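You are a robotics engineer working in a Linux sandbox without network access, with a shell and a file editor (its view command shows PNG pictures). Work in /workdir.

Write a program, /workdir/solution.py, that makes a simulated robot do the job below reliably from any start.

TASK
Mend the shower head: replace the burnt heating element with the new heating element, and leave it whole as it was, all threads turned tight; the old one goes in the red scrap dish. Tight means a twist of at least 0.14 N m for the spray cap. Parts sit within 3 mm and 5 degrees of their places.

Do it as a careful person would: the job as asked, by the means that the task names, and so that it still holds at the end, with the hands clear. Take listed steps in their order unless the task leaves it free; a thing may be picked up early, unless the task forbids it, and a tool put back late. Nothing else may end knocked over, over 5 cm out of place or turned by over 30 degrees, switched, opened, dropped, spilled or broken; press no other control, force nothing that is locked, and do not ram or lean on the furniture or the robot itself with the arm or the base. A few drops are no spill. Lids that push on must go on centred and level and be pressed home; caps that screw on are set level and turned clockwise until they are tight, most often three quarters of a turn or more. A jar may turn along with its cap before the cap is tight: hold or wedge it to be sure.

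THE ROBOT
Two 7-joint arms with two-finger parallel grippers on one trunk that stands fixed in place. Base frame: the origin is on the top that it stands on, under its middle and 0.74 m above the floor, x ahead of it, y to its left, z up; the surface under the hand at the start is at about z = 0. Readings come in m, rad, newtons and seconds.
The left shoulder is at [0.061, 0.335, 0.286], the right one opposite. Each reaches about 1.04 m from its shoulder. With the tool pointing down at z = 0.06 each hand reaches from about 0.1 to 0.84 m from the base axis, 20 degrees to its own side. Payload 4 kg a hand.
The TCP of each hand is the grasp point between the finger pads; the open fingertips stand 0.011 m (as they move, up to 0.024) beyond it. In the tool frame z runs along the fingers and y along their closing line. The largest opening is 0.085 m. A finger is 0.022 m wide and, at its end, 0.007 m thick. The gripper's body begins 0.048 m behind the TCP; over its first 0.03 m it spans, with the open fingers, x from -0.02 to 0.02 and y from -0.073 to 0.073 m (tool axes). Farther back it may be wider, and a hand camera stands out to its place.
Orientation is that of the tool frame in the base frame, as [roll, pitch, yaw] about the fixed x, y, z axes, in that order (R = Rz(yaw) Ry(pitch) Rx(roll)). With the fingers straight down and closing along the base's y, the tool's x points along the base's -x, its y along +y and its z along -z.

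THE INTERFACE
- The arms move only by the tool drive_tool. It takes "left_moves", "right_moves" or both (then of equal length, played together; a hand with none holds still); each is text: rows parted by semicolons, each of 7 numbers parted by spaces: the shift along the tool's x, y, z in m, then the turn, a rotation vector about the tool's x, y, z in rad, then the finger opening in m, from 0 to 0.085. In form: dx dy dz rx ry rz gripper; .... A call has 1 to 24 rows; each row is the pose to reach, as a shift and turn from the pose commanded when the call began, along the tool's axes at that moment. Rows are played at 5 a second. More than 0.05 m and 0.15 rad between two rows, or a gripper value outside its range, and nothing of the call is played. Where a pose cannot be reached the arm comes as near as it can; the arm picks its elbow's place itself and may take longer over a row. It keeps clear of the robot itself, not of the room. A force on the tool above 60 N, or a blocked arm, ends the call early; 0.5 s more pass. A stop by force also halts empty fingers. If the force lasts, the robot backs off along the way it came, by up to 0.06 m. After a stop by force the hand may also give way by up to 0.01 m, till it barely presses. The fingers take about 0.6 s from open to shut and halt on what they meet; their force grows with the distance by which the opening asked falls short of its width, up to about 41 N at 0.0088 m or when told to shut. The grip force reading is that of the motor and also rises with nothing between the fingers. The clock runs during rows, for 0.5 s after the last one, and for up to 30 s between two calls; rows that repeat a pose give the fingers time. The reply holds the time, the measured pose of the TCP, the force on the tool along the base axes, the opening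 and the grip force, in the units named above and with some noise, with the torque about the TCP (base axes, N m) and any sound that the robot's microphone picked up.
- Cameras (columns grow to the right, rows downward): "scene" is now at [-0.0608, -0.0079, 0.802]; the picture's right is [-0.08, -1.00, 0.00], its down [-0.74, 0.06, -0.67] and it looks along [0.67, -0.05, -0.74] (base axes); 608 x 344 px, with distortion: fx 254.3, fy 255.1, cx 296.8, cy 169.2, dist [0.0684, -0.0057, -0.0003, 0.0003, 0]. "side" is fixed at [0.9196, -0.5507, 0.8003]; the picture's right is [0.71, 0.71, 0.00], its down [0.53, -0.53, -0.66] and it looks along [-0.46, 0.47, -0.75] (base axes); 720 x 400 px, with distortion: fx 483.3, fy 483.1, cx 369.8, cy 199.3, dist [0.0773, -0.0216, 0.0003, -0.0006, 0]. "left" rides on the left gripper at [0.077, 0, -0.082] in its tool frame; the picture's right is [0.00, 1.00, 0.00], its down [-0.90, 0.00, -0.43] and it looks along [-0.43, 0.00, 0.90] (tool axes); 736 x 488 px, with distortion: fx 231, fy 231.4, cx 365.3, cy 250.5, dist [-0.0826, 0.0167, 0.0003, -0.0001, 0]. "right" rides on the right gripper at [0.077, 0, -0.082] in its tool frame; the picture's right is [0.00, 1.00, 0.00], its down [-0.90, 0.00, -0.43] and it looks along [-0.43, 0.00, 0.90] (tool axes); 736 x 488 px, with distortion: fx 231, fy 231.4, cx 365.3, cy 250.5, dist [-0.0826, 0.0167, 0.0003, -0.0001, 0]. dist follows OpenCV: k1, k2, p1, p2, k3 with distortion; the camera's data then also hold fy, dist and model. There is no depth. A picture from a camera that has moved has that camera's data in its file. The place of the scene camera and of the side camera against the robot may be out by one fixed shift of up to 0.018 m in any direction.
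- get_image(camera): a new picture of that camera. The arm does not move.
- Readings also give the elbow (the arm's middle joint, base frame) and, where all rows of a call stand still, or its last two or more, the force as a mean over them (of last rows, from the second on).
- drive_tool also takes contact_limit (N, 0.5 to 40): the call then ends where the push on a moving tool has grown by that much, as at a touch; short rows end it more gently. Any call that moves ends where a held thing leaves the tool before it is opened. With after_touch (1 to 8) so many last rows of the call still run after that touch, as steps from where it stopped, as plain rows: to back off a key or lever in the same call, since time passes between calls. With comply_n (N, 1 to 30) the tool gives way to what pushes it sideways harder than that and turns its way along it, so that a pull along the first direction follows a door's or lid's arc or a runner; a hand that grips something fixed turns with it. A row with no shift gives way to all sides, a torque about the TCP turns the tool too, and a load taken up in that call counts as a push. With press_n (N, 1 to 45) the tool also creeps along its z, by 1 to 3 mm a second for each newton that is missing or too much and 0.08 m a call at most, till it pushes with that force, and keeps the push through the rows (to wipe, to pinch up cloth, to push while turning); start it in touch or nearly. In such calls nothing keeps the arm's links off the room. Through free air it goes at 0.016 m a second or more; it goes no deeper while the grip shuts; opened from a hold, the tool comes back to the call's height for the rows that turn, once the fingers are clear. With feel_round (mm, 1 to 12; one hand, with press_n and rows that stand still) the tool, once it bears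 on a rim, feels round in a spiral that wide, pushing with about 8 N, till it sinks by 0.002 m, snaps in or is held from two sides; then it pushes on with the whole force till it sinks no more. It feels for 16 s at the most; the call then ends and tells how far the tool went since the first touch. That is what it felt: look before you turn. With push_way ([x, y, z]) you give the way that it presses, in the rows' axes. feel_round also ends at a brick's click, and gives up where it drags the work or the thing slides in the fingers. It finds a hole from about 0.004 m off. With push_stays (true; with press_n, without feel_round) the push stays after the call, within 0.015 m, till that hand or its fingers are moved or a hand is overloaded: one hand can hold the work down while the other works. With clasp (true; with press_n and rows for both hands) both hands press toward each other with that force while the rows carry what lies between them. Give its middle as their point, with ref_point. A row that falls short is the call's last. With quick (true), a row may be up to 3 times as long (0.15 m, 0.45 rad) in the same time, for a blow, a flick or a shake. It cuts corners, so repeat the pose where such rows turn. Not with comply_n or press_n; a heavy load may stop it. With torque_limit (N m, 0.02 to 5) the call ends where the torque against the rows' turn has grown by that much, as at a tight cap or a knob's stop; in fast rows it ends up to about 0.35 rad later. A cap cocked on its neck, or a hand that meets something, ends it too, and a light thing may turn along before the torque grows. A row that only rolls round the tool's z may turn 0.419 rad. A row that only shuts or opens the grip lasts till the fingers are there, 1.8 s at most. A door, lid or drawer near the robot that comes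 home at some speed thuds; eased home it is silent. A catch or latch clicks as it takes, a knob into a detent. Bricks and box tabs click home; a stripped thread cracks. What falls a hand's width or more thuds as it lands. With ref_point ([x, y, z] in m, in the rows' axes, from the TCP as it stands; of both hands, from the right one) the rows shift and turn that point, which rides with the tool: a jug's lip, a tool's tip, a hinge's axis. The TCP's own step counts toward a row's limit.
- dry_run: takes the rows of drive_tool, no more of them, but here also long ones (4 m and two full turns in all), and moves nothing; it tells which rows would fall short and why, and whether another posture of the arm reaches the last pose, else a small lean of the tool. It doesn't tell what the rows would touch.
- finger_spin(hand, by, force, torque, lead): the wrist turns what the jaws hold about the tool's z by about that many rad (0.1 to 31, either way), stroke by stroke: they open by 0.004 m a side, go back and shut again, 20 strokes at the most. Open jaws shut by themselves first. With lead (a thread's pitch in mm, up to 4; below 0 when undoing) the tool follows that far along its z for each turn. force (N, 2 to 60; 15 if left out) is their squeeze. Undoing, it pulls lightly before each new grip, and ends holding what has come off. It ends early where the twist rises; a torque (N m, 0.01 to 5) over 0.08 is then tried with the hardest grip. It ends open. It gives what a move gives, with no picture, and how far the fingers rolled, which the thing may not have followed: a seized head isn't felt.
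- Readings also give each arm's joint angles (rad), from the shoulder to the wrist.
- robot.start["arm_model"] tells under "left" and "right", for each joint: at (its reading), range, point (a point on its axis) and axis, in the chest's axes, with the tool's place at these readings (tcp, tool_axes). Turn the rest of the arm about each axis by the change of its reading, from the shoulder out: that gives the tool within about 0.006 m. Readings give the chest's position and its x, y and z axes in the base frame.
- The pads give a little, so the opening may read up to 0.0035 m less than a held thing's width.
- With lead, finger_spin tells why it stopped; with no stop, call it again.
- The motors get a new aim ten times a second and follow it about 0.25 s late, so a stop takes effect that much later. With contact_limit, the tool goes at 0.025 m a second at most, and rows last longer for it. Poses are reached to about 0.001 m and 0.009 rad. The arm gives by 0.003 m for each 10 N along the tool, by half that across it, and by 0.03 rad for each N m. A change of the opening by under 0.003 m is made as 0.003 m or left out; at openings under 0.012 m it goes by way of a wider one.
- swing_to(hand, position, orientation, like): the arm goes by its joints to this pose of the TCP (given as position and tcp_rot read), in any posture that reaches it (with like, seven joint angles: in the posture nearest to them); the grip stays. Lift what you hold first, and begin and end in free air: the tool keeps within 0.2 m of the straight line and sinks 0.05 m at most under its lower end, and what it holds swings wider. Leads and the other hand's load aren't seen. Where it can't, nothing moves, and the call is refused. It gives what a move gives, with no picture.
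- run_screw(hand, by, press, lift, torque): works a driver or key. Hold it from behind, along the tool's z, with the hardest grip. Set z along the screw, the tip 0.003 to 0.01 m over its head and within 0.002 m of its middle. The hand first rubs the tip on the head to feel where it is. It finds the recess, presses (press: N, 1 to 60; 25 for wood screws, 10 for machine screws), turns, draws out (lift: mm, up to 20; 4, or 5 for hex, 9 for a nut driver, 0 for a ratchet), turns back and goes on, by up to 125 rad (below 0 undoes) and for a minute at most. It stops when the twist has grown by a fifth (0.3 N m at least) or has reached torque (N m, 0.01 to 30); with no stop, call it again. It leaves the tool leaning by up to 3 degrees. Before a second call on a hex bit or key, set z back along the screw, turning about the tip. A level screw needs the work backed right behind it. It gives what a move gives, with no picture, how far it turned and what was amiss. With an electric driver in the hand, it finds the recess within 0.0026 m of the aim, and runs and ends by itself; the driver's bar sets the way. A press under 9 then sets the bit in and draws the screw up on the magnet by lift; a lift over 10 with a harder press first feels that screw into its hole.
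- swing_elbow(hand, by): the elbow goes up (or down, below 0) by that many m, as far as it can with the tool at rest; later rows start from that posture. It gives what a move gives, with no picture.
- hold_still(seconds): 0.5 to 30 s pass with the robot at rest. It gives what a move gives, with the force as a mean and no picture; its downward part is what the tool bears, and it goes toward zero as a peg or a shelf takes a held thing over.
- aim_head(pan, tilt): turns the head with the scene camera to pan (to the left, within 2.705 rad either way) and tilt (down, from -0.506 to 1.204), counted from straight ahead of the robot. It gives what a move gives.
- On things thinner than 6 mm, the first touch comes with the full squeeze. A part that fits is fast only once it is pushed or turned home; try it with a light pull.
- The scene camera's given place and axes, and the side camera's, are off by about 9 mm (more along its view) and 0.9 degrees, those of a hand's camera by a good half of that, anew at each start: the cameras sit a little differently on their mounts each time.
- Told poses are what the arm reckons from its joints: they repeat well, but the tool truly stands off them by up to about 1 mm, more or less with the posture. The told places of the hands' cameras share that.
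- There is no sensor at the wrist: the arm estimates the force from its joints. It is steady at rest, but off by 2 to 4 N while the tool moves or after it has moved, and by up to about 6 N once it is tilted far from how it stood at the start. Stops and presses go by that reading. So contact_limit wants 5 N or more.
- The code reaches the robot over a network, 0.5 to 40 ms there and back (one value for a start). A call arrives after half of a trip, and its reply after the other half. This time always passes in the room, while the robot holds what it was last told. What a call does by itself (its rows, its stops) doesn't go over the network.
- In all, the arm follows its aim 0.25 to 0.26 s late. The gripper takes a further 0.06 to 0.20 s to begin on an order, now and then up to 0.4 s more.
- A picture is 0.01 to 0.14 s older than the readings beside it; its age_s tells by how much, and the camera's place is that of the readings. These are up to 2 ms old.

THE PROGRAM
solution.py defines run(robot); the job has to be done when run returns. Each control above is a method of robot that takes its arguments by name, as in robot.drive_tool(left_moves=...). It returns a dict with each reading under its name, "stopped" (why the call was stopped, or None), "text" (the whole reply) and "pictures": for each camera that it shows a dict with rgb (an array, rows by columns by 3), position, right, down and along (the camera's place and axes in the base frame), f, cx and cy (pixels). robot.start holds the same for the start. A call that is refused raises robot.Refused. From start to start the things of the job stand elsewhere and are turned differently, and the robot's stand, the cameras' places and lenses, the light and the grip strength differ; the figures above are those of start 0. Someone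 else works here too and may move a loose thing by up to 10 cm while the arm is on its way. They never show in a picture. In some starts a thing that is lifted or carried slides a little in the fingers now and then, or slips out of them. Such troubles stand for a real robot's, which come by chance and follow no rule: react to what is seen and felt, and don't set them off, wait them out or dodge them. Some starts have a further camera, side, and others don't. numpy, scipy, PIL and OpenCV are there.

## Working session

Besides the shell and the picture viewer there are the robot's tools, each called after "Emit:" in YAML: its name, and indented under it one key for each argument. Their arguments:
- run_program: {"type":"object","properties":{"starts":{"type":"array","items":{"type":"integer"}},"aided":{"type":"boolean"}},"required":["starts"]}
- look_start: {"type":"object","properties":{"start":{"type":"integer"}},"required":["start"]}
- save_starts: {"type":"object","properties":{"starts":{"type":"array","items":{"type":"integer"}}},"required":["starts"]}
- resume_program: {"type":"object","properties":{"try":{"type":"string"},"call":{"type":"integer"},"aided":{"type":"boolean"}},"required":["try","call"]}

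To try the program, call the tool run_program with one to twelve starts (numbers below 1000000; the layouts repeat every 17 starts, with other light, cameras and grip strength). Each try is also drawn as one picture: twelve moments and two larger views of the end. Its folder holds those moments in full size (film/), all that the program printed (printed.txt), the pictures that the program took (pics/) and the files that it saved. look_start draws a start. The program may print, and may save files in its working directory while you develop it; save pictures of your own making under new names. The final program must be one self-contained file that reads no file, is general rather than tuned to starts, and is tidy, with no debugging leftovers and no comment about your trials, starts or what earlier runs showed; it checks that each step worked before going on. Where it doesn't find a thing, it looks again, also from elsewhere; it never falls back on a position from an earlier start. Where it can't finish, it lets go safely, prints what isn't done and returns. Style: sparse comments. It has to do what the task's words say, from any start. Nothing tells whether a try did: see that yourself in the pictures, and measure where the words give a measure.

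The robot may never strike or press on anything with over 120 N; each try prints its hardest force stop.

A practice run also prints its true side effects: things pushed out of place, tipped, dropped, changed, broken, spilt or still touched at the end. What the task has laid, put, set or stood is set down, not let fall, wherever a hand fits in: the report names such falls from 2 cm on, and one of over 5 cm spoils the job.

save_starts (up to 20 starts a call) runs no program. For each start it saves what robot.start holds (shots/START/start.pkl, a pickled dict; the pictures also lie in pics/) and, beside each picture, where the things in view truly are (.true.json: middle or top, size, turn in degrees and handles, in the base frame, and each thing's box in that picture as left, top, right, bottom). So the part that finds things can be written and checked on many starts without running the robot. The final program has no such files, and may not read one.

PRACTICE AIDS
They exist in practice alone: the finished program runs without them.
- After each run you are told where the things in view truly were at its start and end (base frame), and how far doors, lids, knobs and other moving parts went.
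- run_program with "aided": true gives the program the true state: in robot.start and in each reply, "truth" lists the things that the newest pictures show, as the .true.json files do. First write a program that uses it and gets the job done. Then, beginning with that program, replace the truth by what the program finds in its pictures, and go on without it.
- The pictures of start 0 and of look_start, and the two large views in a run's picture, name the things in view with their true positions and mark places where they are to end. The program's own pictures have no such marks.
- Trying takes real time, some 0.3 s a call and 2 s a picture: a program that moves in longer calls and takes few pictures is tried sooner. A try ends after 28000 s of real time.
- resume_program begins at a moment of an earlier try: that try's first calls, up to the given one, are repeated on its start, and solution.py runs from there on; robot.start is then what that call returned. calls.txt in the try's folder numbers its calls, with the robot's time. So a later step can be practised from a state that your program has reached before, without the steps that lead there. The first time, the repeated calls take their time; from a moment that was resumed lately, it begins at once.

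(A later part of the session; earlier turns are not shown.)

View /workdir/v/a.png

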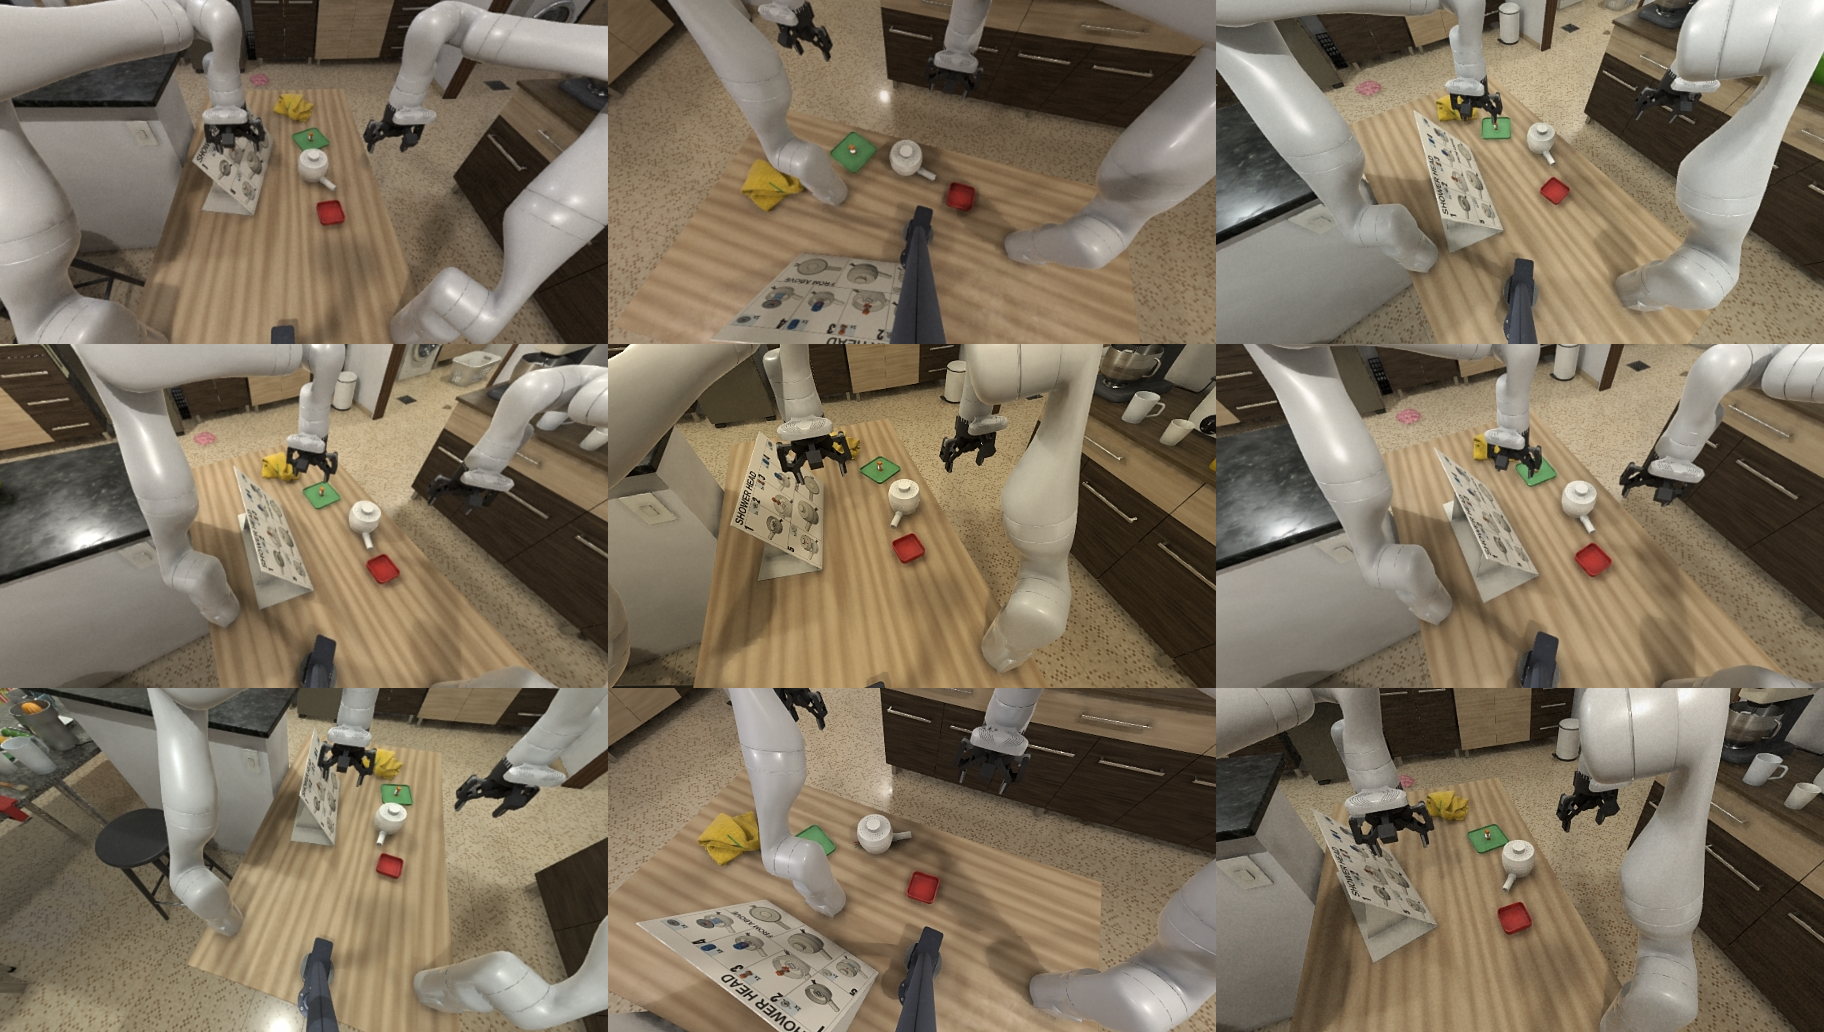

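View /workdir/v/b.png

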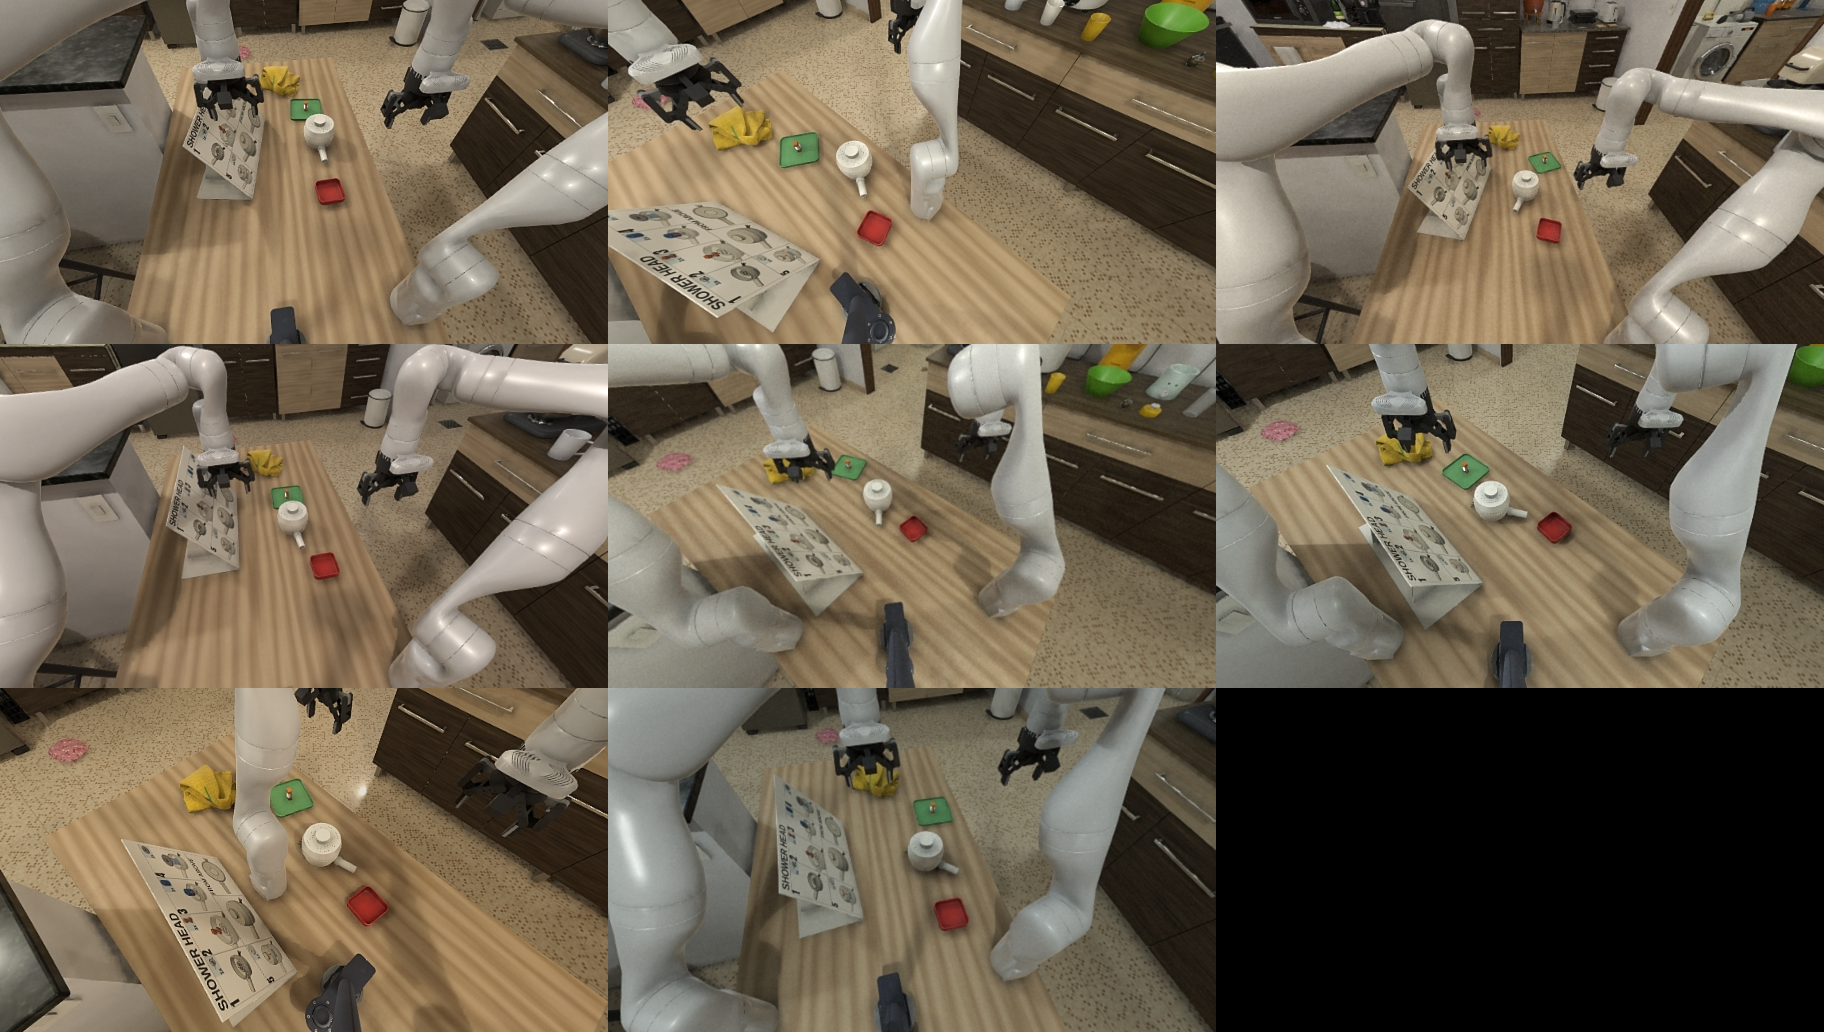

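View /workdir/v/c.png

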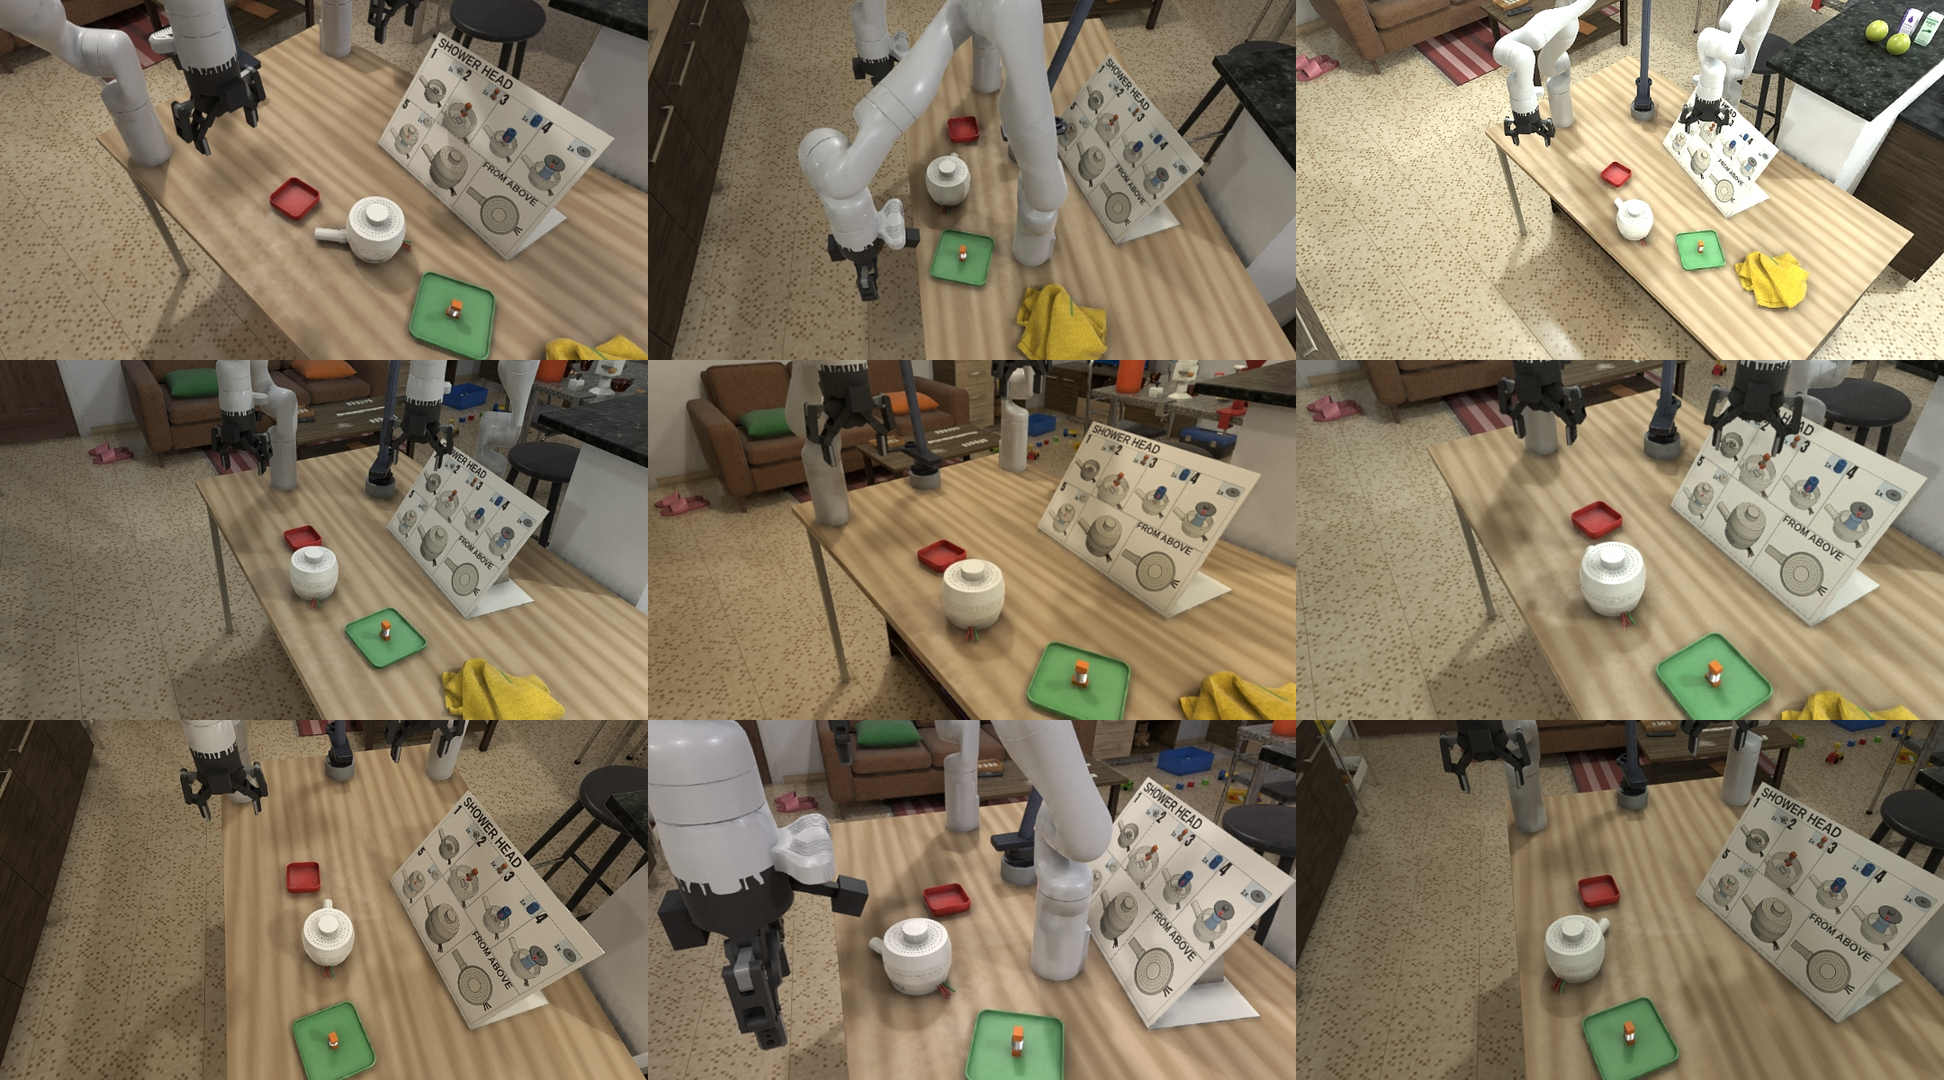

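View /workdir/v/d.png

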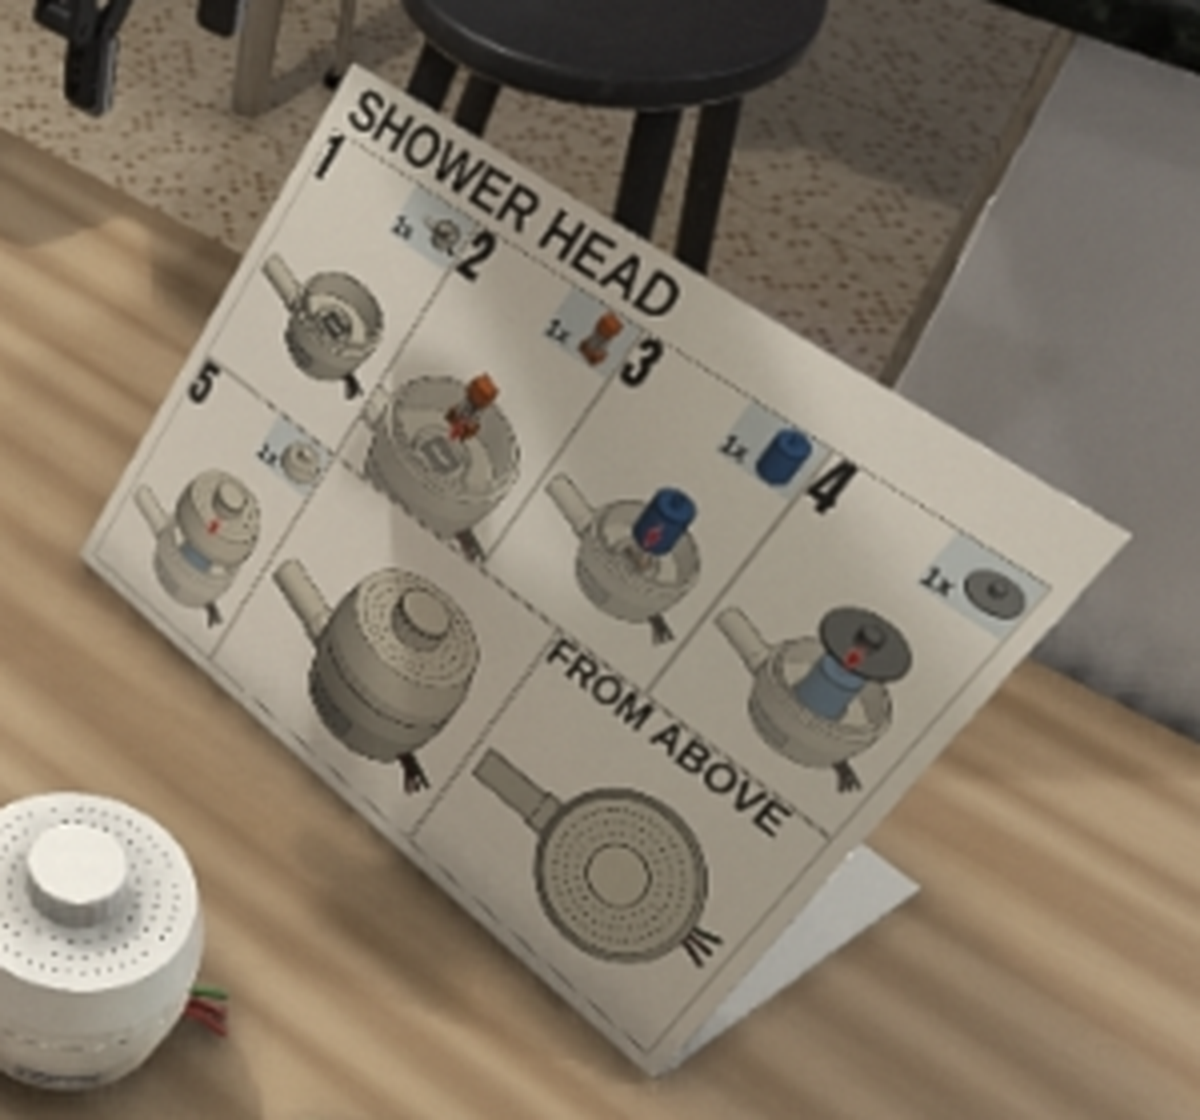

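```bash
mkdir -p /workdir/dev && cd /workdir/dev && cat > base.py <<'EOF'
import json, pickle
import numpy as np, cv2
from scipy.spatial.transform import Rotation as Rot
np.set_printoptions(precision=4, suppress=True, linewidth=200)

def down(a):
    """tool pointing down, tool x toward azimuth a"""
    c, s = np.cos(a), np.sin(a)
    return np.array([[c, s, 0], [s, -c, 0], [0, 0, -1.0]])

class Arm:
    def __init__(s, robot, side):
        s.r, s.side, s.last = robot, side, robot.start
        s.grip = 0.085
        s.n = 0
    def get(s, k): return np.array(s.last[s.side + '_' + k])
    @property
    def p(s): return s.get('position')
    @property
    def R(s): return Rot.from_euler('xyz', s.get('tcp_rot')).as_matrix()
    @property
    def az(s): return np.arctan2(s.R[1, 0], s.R[0, 0])
    def call(s, name, **kw):
        o = getattr(s.r, name)(**kw)
        if s.side + '_position' in o: s.last = o
        return o
    def rows(s, rows, **kw):
        t = '; '.join(' '.join('%.5f' % v for v in r) for r in rows)
        return s.call('drive_tool', **{s.side + '_moves': t}, **kw)
    def move(s, p=None, R=None, grip=None, step=0.04, astep=0.14, **kw):
        if grip is not None: s.grip = grip
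        p = s.p if p is None else np.array(p, float)
        R = s.R if R is None else R
        while True:
            d = s.R.T @ (p - s.p); w = Rot.from_matrix(s.R.T @ R).as_rotvec()
            n = int(max(1, np.ceil(np.linalg.norm(d) / step), np.ceil(np.linalg.norm(w) / astep)))
            o = s.rows([[*(d * k / n), *(w * k / n), s.grip] for k in range(1, min(n, 24) + 1)], **kw)
            if n <= 24 or o['stopped']: return o
    def show(s, tag=''):
        l = s.last
        print(tag, 't', l['time_s'], 'p', s.p, 'az %.3f' % s.az, 'F', s.get('force'), 'T', s.get('wrist_torque'), 'w', s.get('grip_width'), 'gf', s.get('grasp_force'), 'j7', s.get('joint angles')[6], 'stop', l['stopped'])
    def pic(s, tag='', cam=None):
        o = s.call('get_image', camera=cam or s.side)
        s.n += 1
        pickle.dump(o, open('shot_%02d_%s.pkl' % (s.n, tag), 'wb'))
        return o
def truth(o, pr=True):
    T = {t['name']: t for t in o.get('truth', [])}
    if pr:
        for n, t in T.items():
            if n not in ('shower leaflet', 'shower scrap'): print('    ', {k: v for k, v in t.items() if k != 'box'})
    return T
EOF
cat > e1.py <<'EOF'
def run(robot):
    a = Arm(robot, 'right')
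    print(type(robot.start['truth']), [m for m in dir(robot) if not m.startswith('_')])
    T = truth(robot.start)
    c = np.array(T['spray cap']['centre']); e = np.array(T['new heating element']['centre'])
    az = np.pi / 2
    o = a.move([e[0], e[1], 0.2], down(az)); a.show(); print(o['text'], list(o), list(o['pictures']))
    o = a.move([e[0], e[1], 0.08], down(az)); a.show()
    o = a.pic('elem'); print(o['text'], list(o))
    a.move([e[0], e[1], 0.2]); a.move([c[0], c[1], 0.2], down(az)); a.show(); a.pic('cap')
    a.move([c[0], c[1], 0.15], down(az)); a.show(); a.pic('cap')
    for g in (0.06, 0.04, 0.02, 0.0, 0.07):
        a.move(grip=g); a.show(); a.pic('g')
    a.move([c[0], c[1], 0.09], down(az), contact_limit=6); a.show(); a.pic('cap'); print(a.last['text'])
EOF
cat base.py e1.py > ../solution.py
```

```text
(no output)
```

Emit:
run_program:
  starts: [16]
  aided: true

```text
start 16: the program ran to its end; ended at 11 s after 20 calls; force stops 0; side effects: none; picture: runs/002_start16/film.png
truly, at the start (base frame, m): shower body middle [0.426, -0.212, 0.033], turned 49.0 degrees; new heating element middle [0.662, -0.285, 0.026], turned -3.0 degrees; spray cap middle [0.441, -0.195, 0.084], turned 49.0 degrees; shower scrap top [0.22, -0.218, 0.004], turned -1.0 degrees; shower leaflet middle [0.468, 0.157, 0.133], turned 4.0 degrees; small green tray middle [0.662, -0.285, 0.006], turned -3.0 degrees; red scrap dish middle [0.22, -0.218, 0.013], turned -1.0 degrees
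truly, at the end (base frame, m): shower body middle [0.426, -0.212, 0.033], turned 49.0 degrees; new heating element middle [0.662, -0.285, 0.026], turned -3.0 degrees; spray cap middle [0.441, -0.195, 0.084], turned 49.0 degrees; shower scrap top [0.22, -0.218, 0.004], turned -1.0 degrees; small green tray middle [0.662, -0.285, 0.006], turned -3.0 degrees; shower leaflet middle [0.468, 0.157, 0.133], turned 4.0 degrees; red scrap dish middle [0.22, -0.218, 0.013], turned -1.0 degrees
ft_force', 'left_wrist_torque', 'left_grip_width', 'left_grasp_force', 'left_joint angles', 'left_elbow', 'right_position', 'right_tcp_rot', 'right_force', 'right_wrist_torque', 'right_grip_width', 'right_grasp_force', 'right_joint angles', 'right_elbow', 'right hand out of reach, approached as far as the arm can', "right joints allow a turn about the tool's z of", 'chest position', 'chest axes', 'head pan, tilt', 'truth', 'pictures'] []
 t 2.9 p [ 0.5648 -0.3725  0.2399] az 2.346 F [0.5 1.2 0.8] T [-0.19 -0.04  0.04] w 0.0851 gf 0.0 j7 -3.061 stop None
taken ['stopped', 'text', 'taken', 'truth', 'pictures']
 t 4.4 p [ 0.5649 -0.3725  0.24  ] az 2.346 F [0.4 1.3 0.9] T [-0.21 -0.05  0.05] w 0.0851 gf 0.0 j7 -3.061 stop None
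 t 5.1 p [ 0.5649 -0.3725  0.2399] az 2.346 F [0.5 1.2 0.8] T [-0.2  -0.04  0.05] w 0.0851 gf 0.1 j7 -3.061 stop None
 t 6.0 p [ 0.5649 -0.3725  0.2399] az 2.346 F [0.4 1.2 0.8] T [-0.2  -0.05  0.04] w 0.0605 gf 0.0 j7 -3.061 stop None
 t 7.1 p [ 0.5649 -0.3725  0.2399] az 2.346 F [0.5 1.3 0.8] T [-0.21 -0.04  0.05] w 0.0403 gf 0.1 j7 -3.061 stop None
 t 8.0 p [ 0.5649 -0.3725  0.2399] az 2.346 F [0.5 1.3 0.9] T [-0.21 -0.04  0.04] w 0.0203 gf 0.1 j7 -3.061 stop None
 t 9.2 p [ 0.5649 -0.3725  0.2399] az 2.346 F [0.4 1.3 0.9] T [-0.21 -0.05  0.05] w 0.0 gf 35.5 j7 -3.061 stop None
 t 10.5 p [ 0.5648 -0.3725  0.2399] az 2.346 F [0.4 1.3 0.9] T [-0.2  -0.06  0.04] w 0.0701 gf 0.1 j7 -3.061 stop None
 t 11.2 p [ 0.5648 -0.3725  0.2399] az 2.346 F [0.5 1.3 0.8] T [-0.21 -0.05  0.04] w 0.0701 gf 0.0 j7 -3.061 stop None
time_s: 11.2
left_position: [0.4584, -0.0433, 0.3645]
left_tcp_rot: [3.142, -0.002, -3.14]
left_force: [0.0, 0.0, 0.0]
left_wrist_torque: [0.0, 0.0, 0.01]
left_grip_width: 0.0851
left_grasp_force: 0.0
left_joint angles: [0.646, 0.604, -0.244, 0.85, 0.138, 1.7, 2.311]
left_elbow: [0.2529, 0.1911, 0.633]
right_position: [0.5648, -0.3725, 0.2399]
right_tcp_rot: [3.14, 0.0, 2.346]
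right_force: [0.5, 1.3, 0.8]
right_wrist_torque: [-0.21, -0.05, 0.04]
right_grip_width: 0.0701
right_grasp_force: 0.0
right_joint angles: [0.604, 1.009, 1.66, 1.41, -1.025, 1.731, -3.061]
right_elbow: [0.363, -0.136, 0.505]
right hand out of reach, approached as far as the arm can: row 1 (row 1: the arm would meet the other arm; short by 0.038 m and 0.105 rad)
right joints allow a turn about the tool's z of: [0.0, 0.0]
chest position: [0.0001, 0.0001, 0.2858]
chest axes: [[1.0, 0.0, 0.0], [0.0, 1.0, 0.0], [0.0, 0.0, 1.0]]
head pan, tilt: [-0.213, 0.956]
```

```bash
cd /workdir/runs/002_start16 && ls . film pics && cut -c1-600 printed.txt | head -40; cut -c1-200 calls.txt | head
```

```text
.:
calls.txt
film
film.png
pics
printed.txt
shot_01_elem.pkl
shot_02_cap.pkl
shot_03_cap.pkl
shot_04_g.pkl
shot_05_g.pkl
shot_06_g.pkl
shot_07_g.pkl
shot_08_g.pkl
shot_09_cap.pkl
solution.py

film:
00_0s.png
01_0s.png
02_5s.png
03_5s.png
04_5s.png
05_5s.png
06_10s.png
07_10s.png
08_10s.png
09_10s.png
10_11s.png
11_11s.png

pics:
000_left.json
000_left.png
000_right.json
000_right.png
000_scene.json
000_scene.png
000_side.json
000_side.png
003_right.json
003_right.png
006_right.json
006_right.png
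009_right.json
009_right.png
011_right.json
011_right.png
013_right.json
013_right.png
015_right.json
015_right.png
017_right.json
017_right.png
020_right.json
020_right.png
022_right.json
022_right.png
<class 'list'> ['Refused', 'start']
     {'name': 'shower body', 'centre': [0.426, -0.212, 0.033], 'size': [0.205, 0.12, 0.065], 'yaw': 49.0, 'tilt': 0, 'foot_top_z': [0.0, 0.065]}
     {'name': 'new heating element', 'centre': [0.662, -0.285, 0.026], 'size': [0.024, 0.016, 0.043], 'yaw': -3.0, 'tilt': 0, 'foot_top_z': [0.004, 0.047]}
     {'name': 'spray cap', 'centre': [0.441, -0.195, 0.084], 'size': [0.12, 0.12, 0.056], 'yaw': 49.0, 'tilt': 0, 'foot_top_z': [0.056, 0.112]}
     {'name': 'small green tray', 'centre': [0.662, -0.285, 0.006], 'size': [0.14, 0.14, 0.012], 'yaw': -3.0, 'tilt': 0, 'foot_top_z': [0.0, 0.012]}
     {'name': 'red scrap dish', 'centre': [0.22, -0.218, 0.013], 'size': [0.09, 0.09, 0.025], 'yaw': -1.0, 'tilt': 0, 'foot_top_z': [0.0, 0.025]}
 t 2.2 p [ 0.5626 -0.3751  0.2439] az 2.363 F [ 1.2  2.5 -0.3] T [-0.37  0.18  0.02] w 0.0851 gf 0.0 j7 -3.063 stop None
time_s: 2.2
left_position: [0.4584, -0.0431, 0.3645]
left_tcp_rot: [3.142, -0.002, -3.14]
left_force: [0.1, 0.0, 0.0]
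left_wrist_torque: [0.0, 0.0, -0.01]
left_grip_width: 0.0851
left_grasp_force: 0.0
left_joint angles: [0.646, 0.604, -0.244, 0.85, 0.138, 1.7, 2.311]
left_elbow: [0.2529, 0.1911, 0.633]
right_position: [0.5626, -0.3751, 0.2439]
right_tcp_rot: [3.14, -0.002, 2.363]
right_force: [1.2, 2.5, -0.3]
right_wrist_torque: [-0.37, 0.18, 0.02]
right_grip_width: 0.0851
right_grasp_force: 0.0
right_joint angles: [0.602, 0.965, 1.607, 1.41, -0.976, 1.695, -3.063]
right_elbow: [0.3551, -0.142, 0.52]
right hand out of reach, approached as far as the arm can: row 7 (row 7: the arm would meet the other arm; short by 0.025 m and 0.14 rad)
right joints allow a turn about the tool's z of: [0.0, -6.283]
chest position: [0.0001, 0.0001, 0.2858]
chest axes: [[1.0, 0.0001, 0.0], [-0.0001, 1.0, 0.0], [0.0, 0.0, 1.0]]
head pan, tilt: [-0.213, 0.956] ['stopped', 'text', 'time_s', 'left_position', 'left_tcp_rot', 'left_force', 'left_wrist_torque', 'left_grip_width', 'left_grasp_force', 'left_joint angles', 'left_elbow', 'right_position', 'right_tcp_rot', 'right_force', 'right_wrist_torque', 'right_grip_width', 'right_grasp_force', 'right_joint angles', 'right_elbow', 'right hand out of reach, approached as far as the arm can', "right joints allow a turn about the tool's z of", 'chest position', 'chest axes', 'head pan, tilt', 'truth', 'pictures'] []
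 t 2.9 p [ 0.5648 -0.3725  0.2399] az 2.346 F [0.5 1.2 0.8] T [-0.19 -0.04  0.04] w 0.0851 gf 0.0 j7 -3.061 stop None
taken ['stopped', 'text', 'taken', 'truth', 'pictures']
 t 4.4 p [ 0.5649 -0.3725  0.24  ] az 2.346 F [0.4 1.3 0.9] T [-0.21 -0.05  0.05] w 0.0851 gf 0.0 j7 -3.061 stop None
 t 5.1 p [ 0.5649 -0.3725  0.2399] az 2.346 F [0.5 1.2 0.8] T [-0.2  -0.04  0.05] w 0.0851 gf 0.1 j7 -3.061 stop None
 t 6.0 p [ 0.5649 -0.3725  0.2399] az 2.346 F [0.4 1.2 0.8] T [-0.2  -0.05  0.04] w 0.0605 gf 0.0 j7 -3.061 stop None
 t 7.1 p [ 0.5649 -0.3725  0.2399] az 2.346 F [0.5 1.3 0.8] T [-0.21 -0.04  0.05] w 0.0403 gf 0.1 j7 -3.061 stop None
 t 8.0 p [ 0.5649 -0.3725  0.2399] az 2.346 F [0.5 1.3 0.9] T [-0.21 -0.04  0.04] w 0.0203 gf 0.1 j7 -3.061 stop None
 t 9.2 p [ 0.5649 -0.3725  0.2399] az 2.346 F [0.4 1.3 0.9] T [-0.21 -0.05  0.05] w 0.0 gf 35.5 j7 -3.061 stop None
 t 10.5 p [ 0.5648 -0.3725  0.2399] az 2.346 F [0.4 1.3 0.9] T [-0.2  -0.06  0.04] w 0.0701 gf 0.1 j7 -3.061 stop None
 t 11.2 p [ 0.5648 -0.3725  0.2399] az 2.346 F [0.5 1.3 0.8] T [-0.21 -0.05  0.04] w 0.0701 gf 0.0 j7 -3.061 stop None
time_s: 11.2
1 2.2 s drive_tool
2 2.9 s drive_tool
3 2.9 s get_image
4 3.7 s drive_tool
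5 4.4 s drive_tool
6 4.4 s get_image
7 5.1 s drive_tool
8 5.1 s get_image
9 6.0 s drive_tool
10 6.0 s get_image
```

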